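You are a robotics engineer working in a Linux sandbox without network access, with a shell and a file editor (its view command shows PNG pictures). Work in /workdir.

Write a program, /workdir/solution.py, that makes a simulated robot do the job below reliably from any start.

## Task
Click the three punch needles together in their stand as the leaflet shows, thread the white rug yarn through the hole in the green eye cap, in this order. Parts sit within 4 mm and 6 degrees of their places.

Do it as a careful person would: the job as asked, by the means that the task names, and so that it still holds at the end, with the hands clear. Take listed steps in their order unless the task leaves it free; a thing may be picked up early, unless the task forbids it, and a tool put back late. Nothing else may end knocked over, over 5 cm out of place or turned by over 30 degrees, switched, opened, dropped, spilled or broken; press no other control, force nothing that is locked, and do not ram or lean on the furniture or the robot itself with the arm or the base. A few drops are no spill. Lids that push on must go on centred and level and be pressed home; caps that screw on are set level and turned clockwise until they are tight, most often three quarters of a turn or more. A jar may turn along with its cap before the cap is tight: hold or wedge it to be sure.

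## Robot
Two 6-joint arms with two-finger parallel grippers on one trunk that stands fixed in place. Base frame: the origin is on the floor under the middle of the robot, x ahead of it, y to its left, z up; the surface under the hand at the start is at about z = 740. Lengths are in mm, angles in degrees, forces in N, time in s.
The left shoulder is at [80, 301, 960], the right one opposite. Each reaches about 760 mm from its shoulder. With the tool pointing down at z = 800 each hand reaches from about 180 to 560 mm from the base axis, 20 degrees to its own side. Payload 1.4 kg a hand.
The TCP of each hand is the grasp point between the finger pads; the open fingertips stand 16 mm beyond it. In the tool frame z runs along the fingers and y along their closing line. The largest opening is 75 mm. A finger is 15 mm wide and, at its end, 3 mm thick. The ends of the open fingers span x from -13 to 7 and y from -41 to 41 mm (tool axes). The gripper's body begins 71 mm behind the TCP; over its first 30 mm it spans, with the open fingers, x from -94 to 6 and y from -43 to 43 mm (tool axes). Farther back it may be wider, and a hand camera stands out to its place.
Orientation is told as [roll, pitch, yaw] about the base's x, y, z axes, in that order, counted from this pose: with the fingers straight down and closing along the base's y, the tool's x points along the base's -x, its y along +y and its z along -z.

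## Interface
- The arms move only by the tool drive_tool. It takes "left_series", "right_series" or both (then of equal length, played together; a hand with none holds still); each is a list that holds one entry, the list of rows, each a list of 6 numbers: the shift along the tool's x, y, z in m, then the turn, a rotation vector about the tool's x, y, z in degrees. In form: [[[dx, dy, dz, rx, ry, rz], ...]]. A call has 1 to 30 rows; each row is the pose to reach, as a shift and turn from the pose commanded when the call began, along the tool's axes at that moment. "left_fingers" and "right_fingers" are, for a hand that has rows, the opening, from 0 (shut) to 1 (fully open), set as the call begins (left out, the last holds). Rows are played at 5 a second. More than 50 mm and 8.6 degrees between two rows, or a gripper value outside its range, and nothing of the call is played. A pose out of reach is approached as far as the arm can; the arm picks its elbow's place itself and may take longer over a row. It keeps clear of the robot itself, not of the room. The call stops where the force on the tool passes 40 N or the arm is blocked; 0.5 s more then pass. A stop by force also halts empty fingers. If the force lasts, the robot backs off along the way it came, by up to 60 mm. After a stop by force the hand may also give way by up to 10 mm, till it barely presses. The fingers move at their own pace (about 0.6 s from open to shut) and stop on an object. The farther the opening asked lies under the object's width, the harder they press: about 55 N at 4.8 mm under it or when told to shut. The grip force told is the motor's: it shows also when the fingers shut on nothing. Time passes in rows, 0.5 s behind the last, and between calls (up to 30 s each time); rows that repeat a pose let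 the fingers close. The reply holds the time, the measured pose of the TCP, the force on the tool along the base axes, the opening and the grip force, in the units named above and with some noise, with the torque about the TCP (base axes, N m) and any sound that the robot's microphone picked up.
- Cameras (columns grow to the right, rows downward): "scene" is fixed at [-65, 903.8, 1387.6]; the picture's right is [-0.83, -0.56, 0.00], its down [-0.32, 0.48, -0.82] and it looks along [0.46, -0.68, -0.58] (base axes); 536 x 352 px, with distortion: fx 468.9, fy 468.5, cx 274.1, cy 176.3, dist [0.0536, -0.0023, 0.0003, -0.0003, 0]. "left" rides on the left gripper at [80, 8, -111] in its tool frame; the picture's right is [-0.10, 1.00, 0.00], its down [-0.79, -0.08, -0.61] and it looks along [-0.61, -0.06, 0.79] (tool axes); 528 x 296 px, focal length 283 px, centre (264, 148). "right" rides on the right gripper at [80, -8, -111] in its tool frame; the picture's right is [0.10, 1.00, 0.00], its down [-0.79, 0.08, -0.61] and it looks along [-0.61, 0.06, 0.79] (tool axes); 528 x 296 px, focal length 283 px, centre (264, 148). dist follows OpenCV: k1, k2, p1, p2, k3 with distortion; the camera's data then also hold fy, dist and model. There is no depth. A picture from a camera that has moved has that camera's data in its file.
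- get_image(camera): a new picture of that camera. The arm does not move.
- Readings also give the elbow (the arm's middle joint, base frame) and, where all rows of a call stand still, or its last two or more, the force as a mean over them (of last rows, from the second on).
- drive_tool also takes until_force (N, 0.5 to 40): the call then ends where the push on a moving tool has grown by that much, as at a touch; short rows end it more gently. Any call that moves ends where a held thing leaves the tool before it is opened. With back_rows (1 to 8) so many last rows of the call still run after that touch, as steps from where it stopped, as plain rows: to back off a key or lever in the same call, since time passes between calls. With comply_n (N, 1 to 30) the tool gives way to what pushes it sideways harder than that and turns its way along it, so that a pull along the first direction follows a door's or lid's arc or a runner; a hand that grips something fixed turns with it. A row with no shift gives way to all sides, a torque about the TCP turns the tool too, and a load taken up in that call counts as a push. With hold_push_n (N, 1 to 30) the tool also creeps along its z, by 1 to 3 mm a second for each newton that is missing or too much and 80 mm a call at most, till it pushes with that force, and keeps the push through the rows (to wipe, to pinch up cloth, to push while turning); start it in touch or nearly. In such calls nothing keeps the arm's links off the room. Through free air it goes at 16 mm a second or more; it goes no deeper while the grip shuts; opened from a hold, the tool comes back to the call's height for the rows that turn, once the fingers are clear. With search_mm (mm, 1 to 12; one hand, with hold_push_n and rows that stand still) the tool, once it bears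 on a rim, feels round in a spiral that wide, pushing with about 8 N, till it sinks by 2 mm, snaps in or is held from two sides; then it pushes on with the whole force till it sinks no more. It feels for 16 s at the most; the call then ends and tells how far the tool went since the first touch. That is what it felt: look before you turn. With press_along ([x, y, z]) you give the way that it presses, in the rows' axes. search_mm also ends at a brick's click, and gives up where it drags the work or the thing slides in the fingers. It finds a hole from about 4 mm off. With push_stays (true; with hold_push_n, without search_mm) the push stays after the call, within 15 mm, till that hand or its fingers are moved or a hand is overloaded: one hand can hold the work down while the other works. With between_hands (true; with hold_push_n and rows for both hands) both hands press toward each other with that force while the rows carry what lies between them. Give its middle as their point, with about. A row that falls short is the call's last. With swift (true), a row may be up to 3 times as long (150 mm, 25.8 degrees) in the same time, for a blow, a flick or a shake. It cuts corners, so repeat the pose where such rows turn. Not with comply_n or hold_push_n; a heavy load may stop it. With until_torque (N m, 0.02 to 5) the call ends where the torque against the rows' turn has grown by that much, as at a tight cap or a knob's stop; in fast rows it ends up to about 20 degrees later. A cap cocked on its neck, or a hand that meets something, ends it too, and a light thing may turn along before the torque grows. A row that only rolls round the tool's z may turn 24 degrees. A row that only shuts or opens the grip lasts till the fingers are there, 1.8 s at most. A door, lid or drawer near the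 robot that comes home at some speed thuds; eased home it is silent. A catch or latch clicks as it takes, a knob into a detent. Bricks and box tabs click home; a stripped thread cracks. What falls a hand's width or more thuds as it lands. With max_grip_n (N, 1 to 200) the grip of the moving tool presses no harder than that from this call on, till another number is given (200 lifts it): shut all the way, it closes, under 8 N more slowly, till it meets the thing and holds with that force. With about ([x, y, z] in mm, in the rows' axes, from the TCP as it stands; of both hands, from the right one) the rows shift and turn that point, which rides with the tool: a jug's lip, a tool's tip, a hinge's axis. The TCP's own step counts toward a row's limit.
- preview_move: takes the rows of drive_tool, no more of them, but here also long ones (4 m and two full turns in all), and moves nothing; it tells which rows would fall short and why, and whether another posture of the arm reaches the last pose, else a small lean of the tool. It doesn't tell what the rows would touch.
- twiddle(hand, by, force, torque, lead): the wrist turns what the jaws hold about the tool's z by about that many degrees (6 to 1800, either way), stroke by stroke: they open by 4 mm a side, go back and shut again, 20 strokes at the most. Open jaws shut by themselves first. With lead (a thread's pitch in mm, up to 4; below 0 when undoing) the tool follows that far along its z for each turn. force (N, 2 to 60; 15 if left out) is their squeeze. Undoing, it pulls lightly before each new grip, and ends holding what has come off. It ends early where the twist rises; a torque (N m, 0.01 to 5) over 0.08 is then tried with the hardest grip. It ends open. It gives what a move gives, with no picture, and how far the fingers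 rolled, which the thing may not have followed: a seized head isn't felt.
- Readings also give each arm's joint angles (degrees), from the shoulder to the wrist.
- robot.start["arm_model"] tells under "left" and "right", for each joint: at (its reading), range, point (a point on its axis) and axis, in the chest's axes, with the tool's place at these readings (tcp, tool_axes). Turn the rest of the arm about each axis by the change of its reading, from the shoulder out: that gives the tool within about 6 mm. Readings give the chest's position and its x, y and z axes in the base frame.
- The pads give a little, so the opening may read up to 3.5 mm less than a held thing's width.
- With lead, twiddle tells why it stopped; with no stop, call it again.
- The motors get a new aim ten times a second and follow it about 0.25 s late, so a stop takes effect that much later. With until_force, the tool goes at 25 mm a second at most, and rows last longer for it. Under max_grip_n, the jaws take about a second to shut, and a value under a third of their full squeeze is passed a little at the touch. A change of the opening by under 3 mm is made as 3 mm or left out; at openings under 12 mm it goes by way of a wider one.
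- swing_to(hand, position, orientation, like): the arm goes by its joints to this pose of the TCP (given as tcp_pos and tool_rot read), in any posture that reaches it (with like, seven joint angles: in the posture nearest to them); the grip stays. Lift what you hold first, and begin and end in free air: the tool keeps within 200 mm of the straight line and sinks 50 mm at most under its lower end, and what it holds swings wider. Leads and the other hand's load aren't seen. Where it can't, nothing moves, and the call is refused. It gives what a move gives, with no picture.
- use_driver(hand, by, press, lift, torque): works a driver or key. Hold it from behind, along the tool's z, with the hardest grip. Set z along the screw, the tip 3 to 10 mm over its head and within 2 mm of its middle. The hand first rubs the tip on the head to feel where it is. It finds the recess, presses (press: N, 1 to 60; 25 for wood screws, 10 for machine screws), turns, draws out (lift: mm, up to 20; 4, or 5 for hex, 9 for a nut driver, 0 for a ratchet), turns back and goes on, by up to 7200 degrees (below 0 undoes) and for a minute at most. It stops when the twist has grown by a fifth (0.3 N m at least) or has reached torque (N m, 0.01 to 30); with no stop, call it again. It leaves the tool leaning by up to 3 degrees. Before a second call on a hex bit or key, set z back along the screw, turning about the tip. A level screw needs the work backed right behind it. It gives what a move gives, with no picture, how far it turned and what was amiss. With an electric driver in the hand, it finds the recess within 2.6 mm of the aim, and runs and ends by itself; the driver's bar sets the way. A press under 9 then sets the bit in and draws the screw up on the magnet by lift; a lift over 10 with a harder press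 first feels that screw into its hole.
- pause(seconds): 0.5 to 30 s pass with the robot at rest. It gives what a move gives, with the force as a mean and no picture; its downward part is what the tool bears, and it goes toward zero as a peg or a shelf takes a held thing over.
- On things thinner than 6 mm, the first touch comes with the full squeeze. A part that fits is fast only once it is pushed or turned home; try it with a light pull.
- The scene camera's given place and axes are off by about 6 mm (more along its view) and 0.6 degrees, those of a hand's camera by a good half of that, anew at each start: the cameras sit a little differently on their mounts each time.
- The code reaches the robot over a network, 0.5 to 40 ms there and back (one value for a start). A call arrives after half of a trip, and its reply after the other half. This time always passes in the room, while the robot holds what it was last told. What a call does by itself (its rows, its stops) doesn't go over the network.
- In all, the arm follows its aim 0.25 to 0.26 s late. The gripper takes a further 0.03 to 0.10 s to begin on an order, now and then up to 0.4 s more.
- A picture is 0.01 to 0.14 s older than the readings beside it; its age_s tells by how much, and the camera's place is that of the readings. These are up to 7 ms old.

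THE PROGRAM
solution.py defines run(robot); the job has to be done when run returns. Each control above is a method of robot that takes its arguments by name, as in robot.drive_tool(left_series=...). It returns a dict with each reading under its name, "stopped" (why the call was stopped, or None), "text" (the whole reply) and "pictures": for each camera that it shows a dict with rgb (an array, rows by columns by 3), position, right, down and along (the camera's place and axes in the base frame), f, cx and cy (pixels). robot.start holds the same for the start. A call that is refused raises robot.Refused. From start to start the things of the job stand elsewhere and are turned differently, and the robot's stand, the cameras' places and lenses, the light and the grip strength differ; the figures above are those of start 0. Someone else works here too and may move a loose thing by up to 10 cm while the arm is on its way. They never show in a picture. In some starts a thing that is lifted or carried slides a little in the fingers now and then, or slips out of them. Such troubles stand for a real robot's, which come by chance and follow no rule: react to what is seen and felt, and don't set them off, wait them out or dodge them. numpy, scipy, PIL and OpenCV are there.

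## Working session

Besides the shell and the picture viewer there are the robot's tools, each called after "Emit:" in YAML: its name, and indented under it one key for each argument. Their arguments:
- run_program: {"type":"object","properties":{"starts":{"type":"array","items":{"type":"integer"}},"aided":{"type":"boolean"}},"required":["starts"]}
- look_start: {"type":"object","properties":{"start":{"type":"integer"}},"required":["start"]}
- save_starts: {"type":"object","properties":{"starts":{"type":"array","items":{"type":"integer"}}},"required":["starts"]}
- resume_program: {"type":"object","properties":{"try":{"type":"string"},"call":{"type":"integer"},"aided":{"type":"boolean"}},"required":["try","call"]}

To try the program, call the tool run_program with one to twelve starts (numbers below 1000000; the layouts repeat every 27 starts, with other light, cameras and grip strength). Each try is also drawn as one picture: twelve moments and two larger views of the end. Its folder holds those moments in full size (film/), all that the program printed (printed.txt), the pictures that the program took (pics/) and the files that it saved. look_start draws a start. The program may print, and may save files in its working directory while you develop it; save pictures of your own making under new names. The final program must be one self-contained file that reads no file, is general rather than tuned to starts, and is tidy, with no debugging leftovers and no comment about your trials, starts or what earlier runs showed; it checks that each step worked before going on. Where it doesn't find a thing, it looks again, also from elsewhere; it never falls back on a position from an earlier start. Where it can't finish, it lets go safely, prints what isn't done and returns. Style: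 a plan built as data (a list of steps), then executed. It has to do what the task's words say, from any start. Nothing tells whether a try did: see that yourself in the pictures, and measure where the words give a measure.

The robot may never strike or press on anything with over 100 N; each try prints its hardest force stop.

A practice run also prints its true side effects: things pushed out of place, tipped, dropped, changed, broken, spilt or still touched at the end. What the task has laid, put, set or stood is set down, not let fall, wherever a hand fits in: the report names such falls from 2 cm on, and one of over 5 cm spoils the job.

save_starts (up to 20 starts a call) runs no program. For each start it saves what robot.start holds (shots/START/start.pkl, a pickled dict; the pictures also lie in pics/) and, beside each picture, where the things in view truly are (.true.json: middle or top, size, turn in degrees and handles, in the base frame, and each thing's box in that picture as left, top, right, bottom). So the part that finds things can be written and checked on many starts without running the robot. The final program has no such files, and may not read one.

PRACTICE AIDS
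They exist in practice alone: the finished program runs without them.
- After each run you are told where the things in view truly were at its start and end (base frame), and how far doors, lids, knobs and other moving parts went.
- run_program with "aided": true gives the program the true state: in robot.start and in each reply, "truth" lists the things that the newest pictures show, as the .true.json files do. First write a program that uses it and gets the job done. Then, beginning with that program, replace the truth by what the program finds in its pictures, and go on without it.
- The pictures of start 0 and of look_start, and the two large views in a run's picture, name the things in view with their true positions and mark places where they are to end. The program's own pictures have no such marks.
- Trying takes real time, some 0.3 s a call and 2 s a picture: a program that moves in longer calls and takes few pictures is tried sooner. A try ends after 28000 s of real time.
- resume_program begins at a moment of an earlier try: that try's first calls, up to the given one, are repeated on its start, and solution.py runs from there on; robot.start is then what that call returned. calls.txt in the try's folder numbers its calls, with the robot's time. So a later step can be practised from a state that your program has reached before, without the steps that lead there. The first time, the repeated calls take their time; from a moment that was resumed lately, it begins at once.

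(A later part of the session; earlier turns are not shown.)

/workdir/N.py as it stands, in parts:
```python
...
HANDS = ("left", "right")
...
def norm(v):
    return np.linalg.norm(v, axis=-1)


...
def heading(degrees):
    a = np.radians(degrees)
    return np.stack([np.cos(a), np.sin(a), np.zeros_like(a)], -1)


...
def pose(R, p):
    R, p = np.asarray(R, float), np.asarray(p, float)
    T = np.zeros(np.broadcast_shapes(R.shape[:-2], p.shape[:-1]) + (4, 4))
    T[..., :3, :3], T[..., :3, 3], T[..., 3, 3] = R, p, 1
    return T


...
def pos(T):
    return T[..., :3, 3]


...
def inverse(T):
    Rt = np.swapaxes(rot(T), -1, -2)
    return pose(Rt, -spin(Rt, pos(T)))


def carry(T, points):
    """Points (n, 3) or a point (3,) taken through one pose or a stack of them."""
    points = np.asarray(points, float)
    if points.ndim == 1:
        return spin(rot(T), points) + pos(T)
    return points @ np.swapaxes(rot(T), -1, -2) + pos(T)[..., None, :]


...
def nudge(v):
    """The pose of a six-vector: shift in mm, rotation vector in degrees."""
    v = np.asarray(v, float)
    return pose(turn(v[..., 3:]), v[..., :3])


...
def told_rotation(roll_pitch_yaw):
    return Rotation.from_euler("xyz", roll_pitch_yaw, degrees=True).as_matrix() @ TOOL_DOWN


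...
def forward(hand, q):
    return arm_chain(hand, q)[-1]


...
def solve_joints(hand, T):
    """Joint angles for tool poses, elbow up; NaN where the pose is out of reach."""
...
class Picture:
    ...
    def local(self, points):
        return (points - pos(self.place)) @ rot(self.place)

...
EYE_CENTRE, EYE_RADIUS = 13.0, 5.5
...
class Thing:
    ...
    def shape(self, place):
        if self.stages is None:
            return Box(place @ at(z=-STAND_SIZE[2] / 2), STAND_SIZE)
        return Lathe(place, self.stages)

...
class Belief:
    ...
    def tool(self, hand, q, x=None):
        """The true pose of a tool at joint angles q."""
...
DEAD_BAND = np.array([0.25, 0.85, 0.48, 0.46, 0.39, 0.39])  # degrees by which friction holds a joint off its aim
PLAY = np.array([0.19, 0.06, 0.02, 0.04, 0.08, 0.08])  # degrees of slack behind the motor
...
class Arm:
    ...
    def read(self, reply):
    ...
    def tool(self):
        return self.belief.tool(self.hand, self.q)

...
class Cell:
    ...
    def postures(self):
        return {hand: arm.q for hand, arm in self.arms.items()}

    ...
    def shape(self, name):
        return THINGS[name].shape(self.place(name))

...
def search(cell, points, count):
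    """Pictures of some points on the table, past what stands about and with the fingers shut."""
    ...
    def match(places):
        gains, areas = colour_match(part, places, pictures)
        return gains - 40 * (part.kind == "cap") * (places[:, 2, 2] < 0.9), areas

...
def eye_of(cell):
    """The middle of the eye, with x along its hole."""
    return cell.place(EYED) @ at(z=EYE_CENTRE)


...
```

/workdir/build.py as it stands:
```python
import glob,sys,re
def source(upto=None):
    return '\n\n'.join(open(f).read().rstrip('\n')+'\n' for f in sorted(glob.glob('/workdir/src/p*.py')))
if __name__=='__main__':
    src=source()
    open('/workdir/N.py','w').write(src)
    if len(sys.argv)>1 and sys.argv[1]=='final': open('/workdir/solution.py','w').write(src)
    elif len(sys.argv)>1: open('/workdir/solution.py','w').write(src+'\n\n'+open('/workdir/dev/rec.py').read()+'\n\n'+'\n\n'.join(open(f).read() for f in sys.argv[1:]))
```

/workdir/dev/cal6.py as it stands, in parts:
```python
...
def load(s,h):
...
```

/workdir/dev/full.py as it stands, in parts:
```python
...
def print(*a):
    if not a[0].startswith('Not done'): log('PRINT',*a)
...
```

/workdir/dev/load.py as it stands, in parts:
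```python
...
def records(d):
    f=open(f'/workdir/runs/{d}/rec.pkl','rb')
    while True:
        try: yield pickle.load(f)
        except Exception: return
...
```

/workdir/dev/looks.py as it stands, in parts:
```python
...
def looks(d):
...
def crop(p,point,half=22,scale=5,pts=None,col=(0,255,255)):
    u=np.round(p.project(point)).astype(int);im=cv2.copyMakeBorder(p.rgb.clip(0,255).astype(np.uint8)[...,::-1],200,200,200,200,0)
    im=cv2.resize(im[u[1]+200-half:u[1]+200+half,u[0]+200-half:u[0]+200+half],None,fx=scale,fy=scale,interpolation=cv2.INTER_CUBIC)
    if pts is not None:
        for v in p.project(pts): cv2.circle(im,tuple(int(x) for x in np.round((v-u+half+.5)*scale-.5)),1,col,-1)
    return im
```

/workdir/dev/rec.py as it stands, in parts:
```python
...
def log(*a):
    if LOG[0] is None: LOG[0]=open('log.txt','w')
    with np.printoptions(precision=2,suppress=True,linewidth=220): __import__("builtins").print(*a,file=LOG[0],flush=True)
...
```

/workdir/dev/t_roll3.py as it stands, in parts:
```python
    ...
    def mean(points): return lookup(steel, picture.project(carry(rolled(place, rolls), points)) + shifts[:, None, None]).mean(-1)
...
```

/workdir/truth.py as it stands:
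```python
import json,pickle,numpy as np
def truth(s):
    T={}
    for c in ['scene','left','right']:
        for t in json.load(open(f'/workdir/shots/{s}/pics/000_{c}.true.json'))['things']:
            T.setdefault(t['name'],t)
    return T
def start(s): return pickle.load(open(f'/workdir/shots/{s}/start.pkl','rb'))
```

```bash
cd /workdir/runs; for d in 037_* 038_* 039_*; do [ -f $d/log.txt ] && awk -v d=$d '/>feed_yarn/{f=1} />draw_yarn|>recover|>lay_yarn/{f=0} f&&/^ *held /{sub(/capyaw.*/,""); s=$0; sub(/.*in eye frame/,"",s); print d,$2,$3,s} f&&/^ *feed /{print d,$0}' $d/log.txt; done | sed 's/\.0\b//g' | cut -c1-100 | awk '{k=$1; $1=""; if(k!=p) printf "\n%s:",k; p=k; printf "%s |",$0}' | sed 's/_start/s/; s/, /,/g; s/\.[0-9]\([],]\)/\1/g' | cut -c1-330
```

```text
037s26: feed left 0.4 ('out',3) | 32 32mm [[-53,-8,1],[-39,-4,-24]] | feed left 0.27 ('out',32) | 37 0mm [[-44,-7,13],[-44,-7,13]] | 39 0mm [[-44,-7,13],[-44,-7,13]] | feed left 0.37 ('in',52) | 125 10mm [[57,0,5],[55,-8,2]] | 127 46mm [[58,0,4],[25,-22,20]] | feed left 0.11 ('in',66) | 132 6mm [[59,-2,-15],[54,-4,-17]] | 134 6m
038s28: feed right 0.29 ('in',88) | 212 36mm [[56,-7,-0],[24,7,0]] | 216 38mm [[3,-1,-2],[-31,4,0]] |
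038s29: feed right 0.37 ('in',90) | 230 38mm [[55,-8,-7],[19,1,-7]] | 234 38mm [[5,-0,2],[-31,0,-1]] |
038s35: feed left 0.66 ('out',15) | 259 34mm [[-54,10,-2],[-22,1,-1]] | 263 34mm [[-3,-1,1],[-4,-30,-12]] | feed left 0.89 ('out',14) | 269 34mm [[-52,4,1],[-46,-25,-11]] | feed left 0 None |
038s37: feed right 0.62 ('out',25) | 257 38mm [[-54,4,1],[-18,2,0]] | 261 34mm [[-4,-0,1],[20,4,-12]] |
038s40: feed right 0.39 ('in',72) | 258 38mm [[54,-10,0],[20,4,-0]] | 262 38mm [[4,-1,0],[-31,6,-0]] |
038s43: feed right 0.27 ('in',80) | 276 38mm [[54,12,9],[24,1,-4]] | feed right 0.09 ('in',80) | 281 36mm [[52,10,5],[19,-0,0]] | 285 36mm [[3,2,0],[-27,-13,0]] |
038s45: feed right 0.85 ('in',87) | 210 38mm [[56,4,7],[19,2,4]] | 214 40mm [[5,-7,12],[-14,11,-15]] | feed right 0.8 ('in',90) | 220 38mm [[56,7,-2],[21,7,-12]] | 224 38mm [[5,-9,8],[-13,14,-12]] | feed right 0.41 ('in',90) | 230 38mm [[53,2,11],[19,4,0]] | 234 36mm [[2,-0,4],[-29,-5,-11]] |
038s46: feed right 0.77 ('in',79) | 203 38mm [[57,2,-6],[20,-0,0]] | 207 38mm [[4,2,0],[-29,-6,6]] |
038s47: feed left 0.47 ('in',61) | 217 38mm [[55,1,12],[24,-1,-4]] | 221 36mm [[2,0,-0],[-30,-0,-13]] |
038s51: feed right 0.84 ('in',79) | 232 40mm [[58,0,-3],[21,-8,-13]] | 236 38mm [[5,-2,0],[-16,-32,-1]] | feed right 0.63 ('in',84) | 242 40mm [[57,6,9],[20,-4,2]] | 246 40mm [[7,-7,10],[-16,11,-14]] | feed left 0.89 ('in',72) | 316 40mm [[59,2,8],[26,12,-9]] | feed left 0.26 ('in',65) | 321 38mm [[56,-0,14],[21,1,5]] | 325 38mm
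039s54: feed right 0.57 ('out',83) | 195 40mm [[-56,4,3],[-19,-0,5]] | 199 46mm [[-5,-0,3],[1,-35,-11]] | 201 36mm [[-5,-0,4],[4,-32,-2]] | feed right 0.53 ('out',76) | 207 38mm [[-58,-5,8],[-28,-22,-2]] | feed right 0.13 ('out',63) | 212 40mm [[-55,-1,3],[-18,-5,3]] | 216 40mm [[-6,-0,-0],[30,-3,-10]] |
039s57: feed right 0.91 ('in',75) | 186 38mm [[55,-0,-5],[17,-0,-3]] | 190 38mm [[4,0,-0],[-32,1,-0]] |
039s58: feed right 0.41 ('in',86) | 218 36mm [[53,-7,-6],[19,-1,-6]] | 222 32mm [[7,-0,0],[-23,-1,-1]] |
039s59: feed right 0.66 ('in',87) | 236 38mm [[54,5,-1],[20,-3,3]] | 240 38mm [[4,-1,2],[-31,-10,10]] |
039s60: feed right 0.82 ('in',77) | 228 38mm [[56,1,-6],[19,-0,-7]] | 232 34mm [[6,1,4],[-26,-0,-1]] |
039s61: feed right 0.6 ('in',81) | 205 34mm [[53,3,-0],[21,0,-3]] | 209 34mm [[5,2,6],[-23,-5,-8]] |
039s63: feed right 0.81 ('in',80) | 204 38mm [[57,2,-7],[20,-1,-3]] | 208 38mm [[3,1,4],[-32,-3,-0]] |
039s64: feed right 0.61 ('out',77) | 232 36mm [[-55,-0,10],[-26,-16,-1]] | 236 36mm [[-3,3,1],[25,-12,-11]] |
039s66: feed right 0.23 ('in',88) | 214 38mm [[56,6,12],[23,2,-5]] | 218 36mm [[6,2,5],[-28,3,12]] | feed right 0.11 ('in',90) | 224 36mm [[53,1,15],[18,0,19]] | 228 38mm [[8,1,4],[-27,0,-5]] |
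039s76: feed right 0.55 ('in',87) | 207 42mm [[56,7,-3],[18,5,0]] | 211 38mm [[5,2,3],[-11,1,35]] | feed right 0.3 ('in',87) | 217 46mm [[58,5,-2],[31,-12,27]] | 219 40mm [[58,5,-1],[40,-15,27]] | feed right 0.08 ('in',80) | 224 38mm [[55,13,-8],[20,15,-21]] | 228 38mm [[5,1,8],[1,8,-9]] | feed right 0.81 ('in',85) | 234 40mm [[
```

```bash
cd /workdir; grep -n "EYE_" src/p4* | head; cat dev/load.py; cat dev/looks.py | head -40; cat dev/trace.py | head -90
```

```text
9:EYE_CENTRE, EYE_RADIUS = 13.0, 5.5
78:    middle, scale = picture.project(carry(place, EYE_CENTRE * UP)), 0.4 * picture.f[0] / norm(picture.local(pos(place)))
87:    ring = EYE_CENTRE * UP + EYE_RADIUS * heading(np.arange(-50.0, 231, 10))[:, [2, 0, 1]]
import sys;sys.path.insert(0,'/workdir');sys.path.insert(0,'/workdir/dev')
from N import *
import pickle
np.set_printoptions(precision=2,suppress=True,linewidth=220)
def records(d):
    f=open(f'/workdir/runs/{d}/rec.pkl','rb')
    while True:
        try: yield pickle.load(f)
        except Exception: return
import truth as TR,time
class Still:
    def __init__(self,d): self.start=next(records(d))[2]
def load_survey(d):
    cell=Cell(Still(d));pics=[]
    for D in pickle.load(open(f'/workdir/runs/{d}/survey.pkl','rb')):
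        p=Picture.__new__(Picture);p.__dict__.update(D);p.rgb=p.rgb.astype(np.float32);pics.append(p)
    return cell,pics
def tname(n): return 'needle stand' if n=='stand' else n.replace(' point',' needle point').replace(' handle',' needle handle').replace(' cap',' eye cap')
def centre_of(name,T):
    if name=='stand': return carry(T,[0,0,-23])
    st=THINGS[name].stages;return carry(T,[0,0,(st[:,0].min()+st[:,1].max())/2])
def draw(cell,p,names=None,scale=2,edges=True):
    im=cv2.resize(np.clip(p.rgb,0,255).astype(np.uint8),None,fx=scale,fy=scale,interpolation=cv2.INTER_CUBIC)
    for n in names or cell.known():
        T=cell.belief.place(n,p.postures)
        P=np.vstack([d.outline(carry(inverse(T),pos(p.place)))[0] for d in THINGS[n].drums]);P=carry(T,P);P=P[p.shows(P)]
        for u in p.project(P): cv2.circle(im,tuple(int(x) for x in np.round((u+.5)*scale-.5)),0,(255,255,0) if n in p.found else (255,0,255),-1)
    return im[...,::-1]
from load import *
import N
class Un(pickle.Unpickler):
    def persistent_load(self,k): return None if k=='robot' else getattr(N,k[6:])
class FakeArm: pass
def looks(d):
    f=open(f'/workdir/runs/{d}/looks.pkl','rb')
    while True:
        try: k,n,B,p,furn,gaps,T=Un(f).load()
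        except EOFError: return
        for h in HANDS:
            if (h,'stretch') not in B.slots: B.renew((h,'stretch'),*ARM_ERRORS['stretch'][::-1])
        cell=Cell.__new__(Cell);cell.belief=B;cell.furniture=furn;cell.arms={};cell.yarn_fold=None;cell.rng=np.random.default_rng(0)
        for h in HANDS:
            a=FakeArm();a.q=p.postures[h];a.gap=gaps[h];a.tool=B.tool(h,a.q);cell.arms[h]=a
        p.rgb=p.rgb.astype(np.float32);p.after=p.place;cell.situate(p)
        yield k,n,cell,p,{t['name']:t for t in T or []}
def crop(p,point,half=22,scale=5,pts=None,col=(0,255,255)):
    u=np.round(p.project(point)).astype(int);im=cv2.copyMakeBorder(p.rgb.clip(0,255).astype(np.uint8)[...,::-1],200,200,200,200,0)
    im=cv2.resize(im[u[1]+200-half:u[1]+200+half,u[0]+200-half:u[0]+200+half],None,fx=scale,fy=scale,interpolation=cv2.INTER_CUBIC)
    if pts is not None:
        for v in p.project(pts): cv2.circle(im,tuple(int(x) for x in np.round((v-u+half+.5)*scale-.5)),1,col,-1)
    return im
def truth_of(cell,name):
    for t in getattr(cell.robot,'last',{}).get('truth',[]) or []:
        if t['name']==tname(name): return t
import copy
LOOKS=[None]
def keep_look(cell,B,p,n):
    if LOOKS[0] is None: LOOKS[0]=open('looks.pkl','wb')
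    q=copy.copy(p);q.rgb=p.rgb.astype(np.float16);q.maps={};q.found={}
    Pick(LOOKS[0]).dump((SHOT[0]+1,n,B,q,cell.furniture,{h:a.gap for h,a in cell.arms.items()},cell.robot.last.get('truth')));LOOKS[0].flush()
DEPTH=[0];FOCUS=['']
def traced(fn,show=True):
    def call(*a,**k):
        args=[x for x in a if isinstance(x,(str,Grasp,Pinch))];cell=a[0]
        if args and isinstance(args[0],str) and args[0] in THINGS: FOCUS[0]=args[0]
        log('  '*DEPTH[0]+f'>{fn.__name__}',*[f'{x.hand} p{x.pitch} r{x.roll:.0f} s{x.score:.2f} w{x.grip.width} o{x.grip.opening:.0f} d{x.grip.depth} k{x.grip.skew}' if isinstance(x,Grasp) else f'{x.hand} out{x.out:.0f} side{x.side} {x.angles.round()} s{x.score:.2f}' if isinstance(x,Pinch) else x for x in args],f'[call {cell.robot.n}]');DEPTH[0]+=1
        try: r=fn(*a,**k)
        except Trouble as e: log('  '*DEPTH[0]+'TROUBLE',e);raise
        finally: DEPTH[0]-=1
        if isinstance(r,Grasp): log('  '*DEPTH[0]+' ->',f'{r.hand} p{r.pitch} r{r.roll:.0f} s{r.score:.2f}')
        return r
    return call
def trace_all(names):
    for n in names: globals()[n]=traced(globals()[n])
    look=Cell.look
    def new_look(cell,hand,*a,**k):
        n=FOCUS[0];before=cell.place(n) if n in cell.known() else None
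        B=copy.deepcopy(cell.belief);p=look(cell,hand,*a,**k);keep_look(cell,B,p,n);shot(cell,p,n.replace(' ','_'));msg=''
        if before is not None:
            t=truth_of(cell,n);ts=truth_of(cell,'stand')
            if ts: GAUGE[0]=centre_of('stand',cell.place('stand'))-ts['centre']
            P=cell.place(n);s=p.found.get(n)
            msg=f"{n}: {'%d/%d'%(s.hits,s.looked) if s else '-'} moved {norm(pos(P)-pos(before)):.1f}"
            if t: msg+=f" err {np.round(centre_of(n,P)-GAUGE[0]-t['centre'],1)} tilt {angle_between(P[:3,2],UP):.0f}/{t['tilt']} yaw {t['yaw']:.0f} z {t['centre'][2]:.0f}"
        log('  '*DEPTH[0]+f'look {SHOT[0]} {hand[0]} found {len(p.found)} missed {p.missed}',msg);return p
    Cell.look=new_look
    lean=Arm.lean
    def new_lean(arm,force,goal,point):
        try: lean(arm,force,goal,point)
        finally: log('  '*DEPTH[0]+f'lean {force} f',arm.force.round(1),'is',(-arm.miss(goal,point)).round(1),'lead',(arm.aim-arm.motor).round(1),'snaps',arm.snaps)
    Arm.lean=new_lean
    creep=Arm.creep
    def new_creep(arm,goal,point=(0,0,0),*a,**k):
        q=arm.q;creep(arm,goal,point,*a,**k)
        if VERBOSE[0]: log('  '*DEPTH[0]+'creep',(-arm.miss(goal,point)).round(1),'f',arm.force.round(1),'dq',(arm.q-q).round(1))
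    Arm.creep=new_creep
    fingers=Arm.set_fingers
    def new_fingers(arm,opening,**k):
        fingers(arm,opening,**k);log('  '*DEPTH[0]+f'fingers {arm.hand[0]} {opening} -> {arm.gap} f',arm.force.round(1))
    Arm.set_fingers=new_fingers
GAUGE=[np.zeros(3)];VERBOSE=[False]
```

```bash
cd /workdir; python3 build.py; cd dev; cat > t_push.py <<'E'
from looks import *
import re,ast
def attempts(d):
    L=open(f'/workdir/runs/{d}/log.txt').read().split('\n');f=False;out=[];hand=None
    for l in L:
        if '>feed_yarn' in l: f=True;pre=None
        if re.search('>draw_yarn|>recover|>lay_yarn',l): f=False
        if not f: continue
        if m:=re.match(r' *feed (\w+)',l): hand=m[1]
        if m:=re.match(r' *held (\d+) (\d+)mm (\[\[.*?\]\]) in eye frame (\[\[.*?\]\])',l):
            e=np.array(ast.literal_eval(m[4]));h=np.array(ast.literal_eval(m[3]))
            if abs(e[0,0])>30: pre=(int(m[1]),h,e)
            elif pre: out.append((hand,*pre,int(m[1]),e));pre=None
    return out
for d in sys.argv[1:]:
    A=attempts(d)
    if not A: continue
    R=list(records(d));ims=[i for i,r in enumerate(R) if r[0]=='get_image']
    LK={}
    want={a[1]+1 for a in A}
    for k,n,cell,p,T in looks(d):
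        if k in want: LK[k]=(cell,p)
    for hand,k,h,e,k2,e2 in A:
        cell,p=LK[k+1]
        # the call of that picture
        i=[i for i in ims if np.abs(np.delete(R[i][2].get(hand+'_joint angles',R[i-1][2][hand+'_joint angles']),2)-p.postures[hand]).max()<0.45][0]
        j=i-1
        while R[j][0]!='get_image': j-=1
        print(d,k,hand,'q',p.postures[hand].round(),'after',e2.round().tolist())
        E=inverse(eye_of(cell));slack=np.zeros(6);prev=None
        for c in range(j-12,i):
            n,kw,r=R[c]
            if n!='drive_tool' or hand+'_series' not in kw: continue
            told=pose(told_rotation(r[hand+'_tool_rot']),r[hand+'_tcp_pos']);m=np.delete(r[hand+'_joint angles'],2);x=solve_joints(hand,told);m=x if np.all(np.abs(x-m)<.6) else m
            if prev is not None: slack=np.clip(slack+m-prev,-PLAY,PLAY)
            prev=m
            if c>j:
                T=E@cell.belief.tool(hand,m-slack)
                print('    ',c,np.shape(kw[hand+'_series'])[1],'tip',carry(T,h[-1]).round(1),'root',carry(T,h[0]).round(1),'f',np.round(r.get(hand+'_mean force') or r[hand+'_ft_force']))
E
export OMP_NUM_THREADS=1 OPENBLAS_NUM_THREADS=1; timeout 550 python3 t_push.py 039_start76 039_start54 039_start66 039_start61 2>&1 | tr -s ' '
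```

```text
Traceback (most recent call last):
 File "/workdir/dev/t_push.py", line 26, in <module>
 i=[i for i in ims if np.abs(np.delete(R[i][2].get(hand+'_joint angles',R[i-1][2][hand+'_joint angles']),2)-p.postures[hand]).max()<0.45][0]
 ~~~~~~~~~^^^^^^^^^^^^^^^^^^^^^^
KeyError: 'right_joint angles'
```

```bash
cd /workdir/dev; python3 - <<'E'
s=open('t_push.py').read()
s=s.replace("""i=[i for i in ims if np.abs(np.delete(R[i][2].get(hand+'_joint angles',R[i-1][2][hand+'_joint angles']),2)-p.postures[hand]).max()<0.45][0]""",
"""i=[i for i in ims if hand+'_joint angles' in R[i-1][2] and np.abs(np.delete(R[i-1][2][hand+'_joint angles'],2)-p.postures[hand]).max()<0.45][0]""")
open('t_push.py','w').write(s)
E
export OMP_NUM_THREADS=1 OPENBLAS_NUM_THREADS=1; timeout 550 python3 t_push.py 039_start76 039_start54 039_start66 039_start61 2>&1 | tr -s ' '
```

```text
039_start76 207 right q [ 57. 53. 104. -63. 138. 91.] after [[6.0, 2.0, 4.0], [-11.0, 2.0, 36.0]]
 764 6 tip [7.8 1.3 3.9] root [45.9 4. -0.7] f [ 0. 0. -1.]
 765 1 tip [ 3.5 -0.5 -1.9] root [41.8 2.9 -3.6] f [-1. -2. 1.]
 766 1 tip [ 3.3 -0.3 -0.1] root [41.5 3.1 -2.5] f [-1. -2. 1.]
 767 5 tip [-3.4 -1.4 -4.2] root [34.8 2.9 -6.2] f [ 0. -1. 1.]
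 768 15 tip [-31.9 -1.6 4.2] root [6.4 1.7 1.7] f [-1. -3. 2.]
039_start76 224 right q [ 61. 48. 88. -19. 154. 79.] after [[6.0, 2.0, 8.0], [2.0, 8.0, -9.0]]
 797 10 tip [7.8 0.9 0.5] root [42.3 -0.4 12.9] f [ 0. -2. -2.]
 798 1 tip [ 3.4 -1.5 1.3] root [37.9 -2.2 13.3] f [-0. -1. -2.]
 799 1 tip [ 0.4 -3. -0.3] root [34.9 -2.9 11.9] f [-2. -2. 0.]
 800 1 tip [ 5. 2.3 -0.2] root [39.4 2. 12.1] f [-2. -3. -2.]
 801 1 tip [ 3.4 0.5 -0.4] root [37.8 0.4 12. ] f [ 1. -1. -2.]
 802 5 tip [-2.1 -0.2 -1.9] root [32.5 1.2 10.2] f [ 0. 0. -2.]
 803 15 tip [-29.2 2.1 -4. ] root [5.4 1.9 8. ] f [-4. -7. 1.]
039_start76 239 right q [ 44. 56. 107. -73. 93. 93.] after [[6.0, 6.0, -5.0], [-16.0, -20.0, 8.0]]
 830 6 tip [ 8.6 -1.4 2.4] root [40.5 13.3 0.3] f [-2. -2. 2.]
 831 1 tip [ 1.7 -1.5 0.5] root [33.3 13.8 -1.4] f [-2. -2. 2.]
 832 1 tip [ 1.2 -0. -0.2] root [32.9 15.2 -1.9] f [-4. -3. 4.]
 833 1 tip [ 2.6 0.4 -0.3] root [34.3 15.4 -3.1] f [0. 1. 0.]
 834 5 tip [-1.5 0.2 -4.9] root [30.8 14.3 -6.6] f [1. 0. 1.]
 835 16 tip [-27.7 -12.4 0. ] root [ 4. 2.6 -2.7] f [ 2. 1. -3.]
039_start54 195 right q [ 63. 64. 65. -22. 153. 98.] after [[-5.0, -1.0, 4.0], [1.0, -35.0, -11.0]]
 727 6 tip [-8.1 -0.4 4. ] root [-45.5 4.8 2.6] f [-1. -4. 1.]
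 728 1 tip [-2.7 -0.2 -1.7] root [-40.2 4.3 -2. ] f [-0. 0. -1.]
 729 1 tip [-1.5 0.6 -1.6] root [-39. 5.1 -2.2] f [-2. -6. 2.]
 730 1 tip [-3.6 -0.2 -1.4] root [-41. 4.7 -2.3] f [-2. -4. 1.]
 731 1 tip [-2.2 0.1 -0.4] root [-39.7 4.9 -2.1] f [ 0. 1. -0.]
 732 5 tip [4.1 1.5 2.4] root [-33.4 5.4 -0.7] f [-2. -4. 1.]
 733 14 tip [31.8 -5. 5.6] root [-5.6 -0.2 3.9] f [-3. -6. 2.]
039_start54 212 right q [ 48. 52. 74. -12. 91. 88.] after [[-6.0, -1.0, -0.0], [30.0, -3.0, -10.0]]
 762 6 tip [-8.7 -0.8 4.1] root [-46.6 3.6 3.3] f [-4. -4. 1.]
 763 1 tip [-1.2 1.3 0.1] root [-39. 6.4 0.5] f [-2. -3. 0.]
 764 1 tip [-2.1 -0.4 -0. ] root [-39.8 5. 0.6] f [-3. -3. 1.]
 765 5 tip [ 2.6 -2.4 -2. ] root [-34.8 5.1 -0.8] f [ 1. -2. 1.]
 766 15 tip [29.4 -4.7 -1.4] root [-8.3 0.8 -0.7] f [-4. -4. -1.]
039_start66 214 right q [ 59. 51. 110. -71. 139. 104.] after [[7.0, 3.0, 6.0], [-28.0, 3.0, 12.0]]
 781 7 tip [7.9 0.9 0.9] root [40.5 5. 17.7] f [-2. -4. 4.]
 782 1 tip [ 3.7 -0. -2.1] root [35.6 4.4 16. ] f [-0. -2. 1.]
 783 1 tip [ 3.4 0.1 -0.3] root [35.7 4.5 17.1] f [-2. -2. -0.]
 784 5 tip [-2.1 -0.9 -2.6] root [29.9 4.4 15.1] f [-1. -1. 0.]
 785 15 tip [-26. -2.6 -10.6] root [6.4 1.6 6.6] f [-2. -3. 2.]
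039_start66 224 right q [ 60. 54. 108. -76. 143. 105.] after [[8.0, 1.0, 4.0], [-27.0, 1.0, -6.0]]
 803 9 tip [7. 0.8 3. ] root [42.2 1.8 -0.7] f [-0. -2. 2.]
 804 1 tip [ 2.7 -0.7 0.2] root [38. 0.7 -2.1] f [ 0. -1. 2.]
 805 5 tip [-3.8 0.3 2.7] root [31.5 2.1 0.4] f [-0. -2. 3.]
 806 14 tip [-27.5 -0.2 5.7] root [7.8 1.2 3. ] f [-3. -6. 2.]
039_start61 205 right q [ 40. 36. 133. -68. 124. 99.] after [[5.0, 2.0, 6.0], [-24.0, -5.0, -9.0]]
 782 7 tip [7.7 0.1 0.4] root [40.4 2.7 3.7] f [-2. -2. 1.]
 783 1 tip [ 2.5 -0.4 -0.2] root [34.8 3.1 4.4] f [-0. 0. 1.]
 784 5 tip [-2.2 -0.2 -3.3] root [29.7 4. 3.4] f [-1. -2. 2.]
 785 13 tip [-26.1 -2.4 0.7] root [6.3 1.1 5.2] f [-1. -2. 1.]
```

```bash
cd /workdir/dev; cat > t_push2.py <<'E'
from load import *
import glob,os,re
def mot(r,hand):
    told=pose(told_rotation(r[hand+'_tool_rot']),r[hand+'_tcp_pos']);m=np.delete(r[hand+'_joint angles'],2);x=solve_joints(hand,told);return x if np.all(np.abs(x-m)<.6) else m
np.set_printoptions(precision=2,suppress=True,linewidth=220,formatter={'float':lambda v:f'{v:5.2f}'})
for d in sys.argv[1:]:
    L=open(f'/workdir/runs/{d}/log.txt').read()
    spans=[(int(a),int(b)) for a,b in re.findall(r'>feed_yarn \[call (\d+)\].*?>(?:draw_yarn|lay_yarn|recover) \[call (\d+)\]',L,re.S)]
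    R=list(records(d))
    for a,b in spans:
        for c in range(a,b):
            n,kw,r=R[c]
            for hand in HANDS:
                if n=='drive_tool' and hand+'_series' in kw and len(kw[hand+'_series'][0])==5 and len(R[c-1][1].get(hand+'_series',[[]])[0])==1 and hand+'_fingers' not in R[c-1][1]:
                    m0=mot(R[c-1][2],hand);m1=mot(r,hand);rows=np.array(kw[hand+'_series'][0])*[1e3,1e3,1e3,1,1,1]
                    q=[solve_joints(hand,forward(hand,m0)@nudge(x))-m0 for x in rows]
                    print(d[4:],c,'take',q[0],'step',q[-1]-q[0],'err',m1-m0-(q[-1]-q[0]))
E
export OMP_NUM_THREADS=1 OPENBLAS_NUM_THREADS=1; timeout 550 python3 t_push2.py $(cd ../runs; ls -d 039_* 038_*) 2>&1 | sed 's/start//; s/ 0\.00/    ./g; s/-0\.00/    ./g'; grep -n "def nudge" -A6 ../src/p1*
```

```text
28 806 take [    .     . -0.04  0.08     .     .] step [-0.02  0.03 -3.46  7.37 -2.83 -2.35] err [-0.02 -0.14 -0.25 -0.43 -0.07 -0.27]
29 940 take [ 0.02     .     .     . -0.04 -0.10] step [ 0.30  0.01 -0.02 -0.02 -0.90 -0.58] err [-0.13  0.31 -0.60  0.26 -0.13 -0.01]
35 958 take [-0.64     .  0.01     .     . -0.03] step [-1.14 -0.01  0.01     .     . -0.21] err [-0.13  0.04 -0.01 -0.04  0.01 -0.17]
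37 932 take [    .     .     .     . -0.29     .] step [    .     .     . -0.01 -1.23 -0.96] err [ 0.16     .  0.14 -0.19  0.17  0.21]
40 991 take [ 0.89  0.01 -0.02  0.02 -0.22 -0.29] step [ 0.24     .     .     . -0.34 -0.92] err [ 0.22  0.18 -0.24  0.18 -0.28 -0.37]
43 976 take [    .     .     .  0.34 -0.64  0.90] step [    .     . -0.37  3.02 -1.31  7.30] err [ 0.01 -0.08  0.11 -0.29  0.05 -0.01]
45 794 take [    .     .     . -0.01 -1.01 -0.01] step [    .     . -0.74 -0.01 -1.16 -3.78] err [    . -0.02 -0.50  0.02 -0.24  0.25]
45 821 take [    . -0.01 -1.14     . -1.06  0.01] step [    .     . -0.55 -0.01 -0.92 -2.93] err [ 0.05  0.12 -0.31 -0.14  0.14 -0.10]
45 849 take [    .     . -0.31  0.52     .  0.78] step [    .  0.01 -0.55  4.77 -0.01 12.33] err [ 0.03  0.13 -0.18  0.05  0.31  0.06]
46 720 take [-0.91 -0.02  0.02     .     .  0.01] step [-0.64 -0.02  0.01  0.04 -3.27  1.11] err [-0.54  0.04 -0.11  0.01  0.43 -0.36]
47 867 take [    . -0.01  0.85  0.52 -0.01     .] step [    . -0.01  0.39  1.46 -0.01 -1.38] err [-0.05 -0.14 -0.13  0.22 -0.02  0.02]
51 854 take [    .     .     .     .     . -0.89] step [    .     . -0.91  0.01 -1.39 -4.22] err [ 0.04  0.08 -0.15 -0.04  0.35     .]
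51 883 take [    .     . -0.22     .     . -1.45] step [    .     . -0.56  0.02 -1.05 -2.38] err [ 0.04 -0.02 -0.24  0.29  0.51  0.05]
51 1120 take [-0.98  0.01     .  0.02 -0.03  1.45] step [-0.52     .     .  0.01 -0.02  1.39] err [-0.55 -0.01  0.38 -0.42  0.07  0.06]
54 732 take [    .     .     .  0.01 -0.28  0.01] step [    .     . -0.01  0.04 -1.69  1.82] err [ 0.08  0.09 -0.26 -0.02  0.02 -0.16]
54 765 take [ 0.02     .     .     .     .  0.84] step [ 1.71 -0.04  0.04  0.01  4.71  0.95] err [-0.03  0.16 -0.26  0.22  0.07  0.31]
57 710 take [ 1.08  0.01 -0.03  0.03  1.59  0.01] step [ 1.42  0.02 -0.04  0.04  1.73 -0.17] err [ 0.67 -0.05 -0.06  0.10  0.42  0.08]
58 795 take [ 0.07     .     . -0.02 -0.94  0.01] step [ 0.46 -0.01  0.02 -0.04 -1.04 -1.48] err [ 0.04 -0.09 -0.08  0.09  0.16  0.37]
59 850 take [    .     .     .     .     . -1.14] step [    .     . -0.76  0.02 -1.10 -3.51] err [-0.04 -0.04  0.34 -0.10 -0.12  0.32]
60 811 take [-0.73     .  0.01  0.01 -0.01  0.01] step [-1.95     .  0.02 -0.04 -6.57 -0.25] err [-0.44 -0.06  0.09  0.49  0.38  0.03]
61 784 take [    .     .     .     .     .     .] step [    . -0.01 -0.72 -0.01 -1.28 -4.54] err [ 0.08  0.27 -0.12  0.04  0.45  0.26]
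63 765 take [    .     . -0.38     . -0.85     .] step [    . -0.01 -0.83 -0.01 -1.43 -3.86] err [ 0.09  0.09 -0.21  0.44 -0.07  0.13]
64 890 take [ 0.07 -0.01     .  0.04 -1.41 -1.34] step [ 0.70 -0.01  0.02  0.01 -0.37 -0.21] err [ 0.15 -0.02     .  0.11 -0.02 -0.15]
66 784 take [    .     .     .  0.08     .     .] step [-0.01 -0.01 -0.81  1.82 -1.27  0.04] err [    .  0.06  0.11 -0.35  0.02 -0.06]
66 805 take [    .     . -0.35  0.95     .  0.02] step [-0.01     . -1.02  1.80 -0.95  0.02] err [ 0.02  0.14 -0.20 -0.97  0.11 -0.28]
76 767 take [    .     .     .     . -0.05     .] step [    . -0.01 -1.03  2.15 -1.05  0.03] err [ 0.02  0.22  0.09 -0.39 -0.41 -0.09]
76 802 take [-0.92 -0.01  0.03 -0.03 -0.07 -0.02] step [-0.37     .  0.02 -0.04 -2.85 -0.03] err [-0.40  0.01  0.07 -0.50  0.12 -0.40]
76 834 take [ 0.04     .     .     .     . -0.99] step [ 1.35  0.01  0.03 -0.05  2.95 -1.56] err [-0.10  0.09  0.02  0.20  0.09 -0.23]
120:def nudge(v):
121-    """The pose of a six-vector: shift in mm, rotation vector in degrees."""
122-    v = np.asarray(v, float)
123-    return pose(turn(v[..., 3:]), v[..., :3])
124-
125-
126-def offset_of(reference, T):
```

```bash
cd /workdir; ls dev | tr '\n' ' '
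```

```text
band.py body.py cal1.py cal2.py cal3.py cal4.py cal5.py cal6.py cal7.py calib.py calls.py ck.py crops.py ed.py exp1.py exp2.py exp3.py exp4.py exp5.py exp6.py fake.py fine.py fine2.py fine3.py fine4.py full.py hlib.py load.py looks.py mk_held.py new_strands.py new_trace.py push.py rec.py smoke.py smoke2.py snaps.py snaps2.py stiff.py stiff2.py stops.py survey.py synth.py t_41.py t_a.py t_aim.py t_b.py t_bank.py t_bev.py t_bev2.py t_block.py t_body.py t_c.py t_cast.py t_cast2.py t_confirm.py t_confirm2.py t_confirm3.py t_d.py t_e.py t_evid.py t_eye.py t_eye2.py t_eye3.py t_eyes.py t_eyeviews.py t_feed.py t_feed2.py t_feed3.py t_feeds.py t_find.py t_find2.py t_find3.py t_find4.py t_find5.py t_find6.py t_find7.py t_follow.py t_furn.py t_green.py t_hand.py t_held.py t_held2.py t_lead.py t_leaf.py t_meet.py t_miss.py t_miss2.py t_mosaic.py t_mount.py t_mount2.py t_pin2.py t_pinch.py t_pinches.py t_plan.py t_push.py t_push2.py t_reach.py t_roll.py t_roll2.py t_roll3.py t_roll4.py t_s46.py t_shove.py t_shove2.py t_shove3.py t_shove4.py t_spot.py t_stop.py t_trace.py t_why.py t_why2.py t_y2.py t_yarn.py t_z.py trace.py x_play.py yl.sh yl2.sh ylib.py ymont.py 
```

```bash
cd /workdir/dev; cat > t_idle.py <<'E'
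from load import *
def mot(r,hand):
    told=pose(told_rotation(r[hand+'_tool_rot']),r[hand+'_tcp_pos']);m=np.delete(r[hand+'_joint angles'],2);x=solve_joints(hand,told);return x if np.all(np.abs(x-m)<.6) else m
D=[]
for d in sys.argv[1:]:
    R=list(records(d))
    for hand in HANDS:
        m=mot(R[0][2],hand);C=forward(hand,m);S=[]
        for n,kw,r in R[1:]:
            if n=='drive_tool' and hand+'_series' in kw:
                rows=np.array(kw[hand+'_series'][0])*[1e3,1e3,1e3,1,1,1];C1=C@nudge(rows[-1]);m1=mot(r,hand)
                S.append((C,C1,m,m1,len(rows),norm(np.array(r.get(hand+'_mean force') or r[hand+'_ft_force'])),np.abs(rows).max()));C,m=C1,m1
        C0,C1,M0,M1,n,f,big=(np.array(x) for x in zip(*S))
        from scipy.optimize import least_squares
        run=M1-M0;ok=(np.abs(run)>2)&(f[:,None]<8)
        def res(x): return np.nan_to_num(solve_joints(hand,nudge(x)@C1)-M1-np.sign(run)*DEAD_BAND)[ok]
        x=least_squares(res,np.zeros(6),loss='soft_l1',f_scale=.3,x_scale=[1,1,1,.1,.1,.1],diff_step=1e-3).x
        print(d,hand,x.round(2),np.std(res(x)).round(2))
        A0,A1=solve_joints(hand,nudge(x)@C0),solve_joints(hand,nudge(x)@C1)
        D.append(np.concatenate([A0,A1,M0,M1,n[:,None],f[:,None],big[:,None]],1))
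np.save('/tmp/idle.npy',np.vstack(D))
E
export OMP_NUM_THREADS=1 OPENBLAS_NUM_THREADS=1; timeout 550 python3 t_idle.py $(cd ../runs; ls -d 039_*) 2>&1 | head -8
cat > /tmp/b.py <<'E'
import numpy as np
np.set_printoptions(precision=2,suppress=True,linewidth=200)
D=np.load('/tmp/idle.npy');D=D[~np.isnan(D).any(1)]
A0,A1,M0,M1=D[:,:6],D[:,6:12],D[:,12:18],D[:,18:24];n,f,big=D[:,24:].T
DB=np.array([0.25,0.85,0.48,0.46,0.39,0.39])
for name,sel in (('still',big<1e-6),('1row',(n==1)&(big>1e-6)&(big<15)),('3-5row',(n>=3)&(n<=5)&(big>1e-6)&(big<15))):
    print(name,sel.sum())
    for j in range(6):
        s=sel&(f<7)&(np.abs(A1-A0)[:,j]<0.05);lead=(A0-M0)[s,j]/DB[j];dm=(M1-M0)[s,j]
        print(' j',j+1,*[f'[{a:.1f},{b:.1f}) n{k.sum():4d} {dm[k].mean():5.2f}±{dm[k].std():.2f} |' for a,b in ((-3,-.8),(-.8,-.4),(-.4,.4),(.4,.8),(.8,3)) if (k:=(lead>=a)&(lead<b)).sum()>3])
E
python3 /tmp/b.py
```

```text
039_start54 left [-2.2   0.91 -0.3   0.01  0.1  -0.08] 0.36
039_start54 right [-1.05 -0.87  0.04 -0.06  0.06  0.01] 0.29
039_start57 left [-3.43  0.46  0.14  0.01  0.18 -0.04] 0.35
039_start57 right [-2.07 -0.65 -0.91 -0.06  0.07  0.01] 0.34
039_start58 left [-2.35 -0.33  0.19 -0.02  0.1   0.01] 0.33
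039_start58 right [ 1.21  0.09 -0.63 -0.01 -0.08  0.02] 0.32
039_start59 left [-2.34  1.05 -0.19  0.04  0.13  0.  ] 0.39
039_start59 right [ 0.25 -1.94 -0.72 -0.07 -0.02  0.07] 0.3
still 1419
 j 1 [-3.0,-0.8) n 342 -0.05±0.09 | [-0.8,-0.4) n 184 -0.01±0.06 | [-0.4,0.4) n 268 -0.00±0.05 | [0.4,0.8) n 214  0.01±0.05 | [0.8,3.0) n 385  0.03±0.07 |
 j 2 [-3.0,-0.8) n 206 -0.09±0.13 | [-0.8,-0.4) n  83 -0.07±0.12 | [-0.4,0.4) n  61 -0.02±0.09 | [0.4,0.8) n 385  0.02±0.08 | [0.8,3.0) n 663  0.06±0.13 |
 j 3 [-3.0,-0.8) n 228 -0.17±0.26 | [-0.8,-0.4) n 109 -0.06±0.15 | [-0.4,0.4) n 391 -0.01±0.11 | [0.4,0.8) n 236  0.04±0.12 | [0.8,3.0) n 419  0.11±0.19 |
 j 4 [-3.0,-0.8) n 585 -0.12±0.21 | [-0.8,-0.4) n 183 -0.04±0.13 | [-0.4,0.4) n 216  0.01±0.13 | [0.4,0.8) n  90  0.06±0.14 | [0.8,3.0) n 279  0.15±0.23 |
 j 5 [-3.0,-0.8) n 507 -0.06±0.11 | [-0.8,-0.4) n 131 -0.00±0.07 | [-0.4,0.4) n  85  0.00±0.06 | [0.4,0.8) n 114  0.00±0.07 | [0.8,3.0) n 547  0.05±0.13 |
 j 6 [-3.0,-0.8) n 396 -0.10±0.15 | [-0.8,-0.4) n 179 -0.02±0.08 | [-0.4,0.4) n 220  0.00±0.07 | [0.4,0.8) n 204  0.02±0.09 | [0.8,3.0) n 398  0.10±0.16 |
1row 1183
 j 1 [-3.0,-0.8) n 264 -0.05±0.08 | [-0.8,-0.4) n 149  0.00±0.06 | [-0.4,0.4) n 125 -0.00±0.06 | [0.4,0.8) n 194 -0.00±0.07 | [0.8,3.0) n 297  0.05±0.08 |
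 j 2 [-3.0,-0.8) n  97 -0.11±0.14 | [-0.8,-0.4) n  32 -0.01±0.06 | [-0.4,0.4) n  62 -0.00±0.08 | [0.4,0.8) n 316  0.03±0.08 | [0.8,3.0) n 384  0.10±0.14 |
 j 3 [-3.0,-0.8) n 101 -0.16±0.19 | [-0.8,-0.4) n  97 -0.03±0.10 | [-0.4,0.4) n 317  0.01±0.12 | [0.4,0.8) n 202  0.07±0.13 | [0.8,3.0) n 194  0.20±0.23 |
 j 4 [-3.0,-0.8) n 252 -0.24±0.25 | [-0.8,-0.4) n 116 -0.06±0.19 | [-0.4,0.4) n 139 -0.02±0.19 | [0.4,0.8) n  50  0.09±0.18 | [0.8,3.0) n  75  0.25±0.28 |
 j 5 [-3.0,-0.8) n 189 -0.08±0.13 | [-0.8,-0.4) n  67  0.02±0.09 | [-0.4,0.4) n  34 -0.01±0.09 | [0.4,0.8) n  75 -0.00±0.08 | [0.8,3.0) n 198  0.07±0.13 |
 j 6 [-3.0,-0.8) n 114 -0.11±0.15 | [-0.8,-0.4) n  54 -0.04±0.10 | [-0.4,0.4) n  50 -0.01±0.11 | [0.4,0.8) n  40  0.03±0.10 | [0.8,3.0) n  83  0.13±0.15 |
3-5row 1106
 j 1 [-3.0,-0.8) n 128 -0.06±0.07 | [-0.8,-0.4) n 121 -0.01±0.05 | [-0.4,0.4) n 120  0.01±0.06 | [0.4,0.8) n 139  0.00±0.06 | [0.8,3.0) n 161  0.05±0.08 |
 j 2 [-3.0,-0.8) n  21 -0.16±0.23 | [-0.4,0.4) n  26 -0.03±0.08 | [0.4,0.8) n 109  0.03±0.09 | [0.8,3.0) n 169  0.13±0.16 |
 j 3 [-3.0,-0.8) n  25 -0.14±0.12 | [-0.8,-0.4) n  40 -0.04±0.13 | [-0.4,0.4) n 247  0.01±0.12 | [0.4,0.8) n 103  0.06±0.12 | [0.8,3.0) n 115  0.21±0.23 |
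 j 4 [-3.0,-0.8) n 124 -0.20±0.28 | [-0.8,-0.4) n  46 -0.12±0.22 | [-0.4,0.4) n  72  0.02±0.18 | [0.4,0.8) n   9 -0.06±0.30 | [0.8,3.0) n  26 -0.01±0.69 |
 j 5 [-3.0,-0.8) n 152 -0.06±0.12 | [-0.8,-0.4) n  50 -0.03±0.08 | [-0.4,0.4) n  27  0.01±0.07 | [0.4,0.8) n  40  0.01±0.07 | [0.8,3.0) n 172  0.07±0.11 |
 j 6 [-3.0,-0.8) n  85 -0.16±0.18 | [-0.8,-0.4) n  40 -0.05±0.10 | [-0.4,0.4) n  15  0.01±0.10 | [0.4,0.8) n  34  0.02±0.09 | [0.8,3.0) n  69  0.20±0.16 |
```

```bash
cd /workdir/dev; cat > t_in.py <<'E'
from looks import *
d=sys.argv[1];rows=[]
groups=[[int(x) for x in g.split(',')] for g in sys.argv[2:]];want={k for g in groups for k in g};LK={}
for k,n,cell,p,T in looks(d):
    if k in want:
        p.place=p.after;LK[k]=(cell,p)
for g in groups:
    row=[]
    for k in g:
        cell,p=LK[k];E=eye_of(cell);ring=carry(E,EYE_RADIUS*heading(np.arange(0,360,30.))[:,[2,0,1]])
        half=int(np.clip(28*p.f[0]/norm(p.local(pos(E))),20,80))
        im=crop(p,pos(E),half,8,ring);row.append(cv2.resize(im,(440,440)))
    rows.append(np.hstack(row))
cv2.imwrite('/workdir/v/m.png',np.vstack(rows))
E
export OMP_NUM_THREADS=1 OPENBLAS_NUM_THREADS=1; timeout 300 python3 t_in.py 039_start76 236,237,238 240,241,242;  grep -n "look 23[5-9]\|look 24[0-5]" ../runs/039_start76/log.txt | cut -c1-140
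```

```text
618:  look 235 r found 1 missed [] green cap: - moved 0.0 err [ 0.4  0.  -0.6] tilt 1/0 yaw -90 z 896
619:  look 236 r found 1 missed [] green cap: - moved 0.0 err [ 0.4  0.  -0.6] tilt 1/0 yaw -90 z 896
621:  look 237 l found 3 missed [] green cap: 40/40 moved 0.0 err [ 0.4  0.  -0.6] tilt 1/0 yaw -90 z 896
623:  look 238 l found 3 missed ['blue handle'] green cap: 40/40 moved 0.0 err [ 0.4  0.  -0.6] tilt 1/0 yaw -90 z 896
625:  look 240 r found 1 missed ['green handle', 'green cap'] green cap: - moved 0.0 err [ 6.4 -6.  -0.6] tilt 1/4 yaw -89 z 896
627:  look 241 l found 2 missed ['blue handle', 'green cap'] green cap: - moved 0.0 err [ 6.4 -6.  -0.6] tilt 1/4 yaw -89 z 896
629:  look 242 l found 4 missed ['blue handle'] green cap: 34/40 moved 4.4 err [ 4.1 -6.2 -0.6] tilt 1/4 yaw -89 z 896
637:      look 244 l found 3 missed [] green cap: 31/40 moved 0.1 err [ 4.3 -7.2 -0.7] tilt 1/4 yaw -88 z 896
638:      look 245 l found 2 missed ['blue cap'] green cap: 31/38 moved 0.3 err [ 4.3 -7.2 -0.7] tilt 1/4 yaw -88 z 896
```

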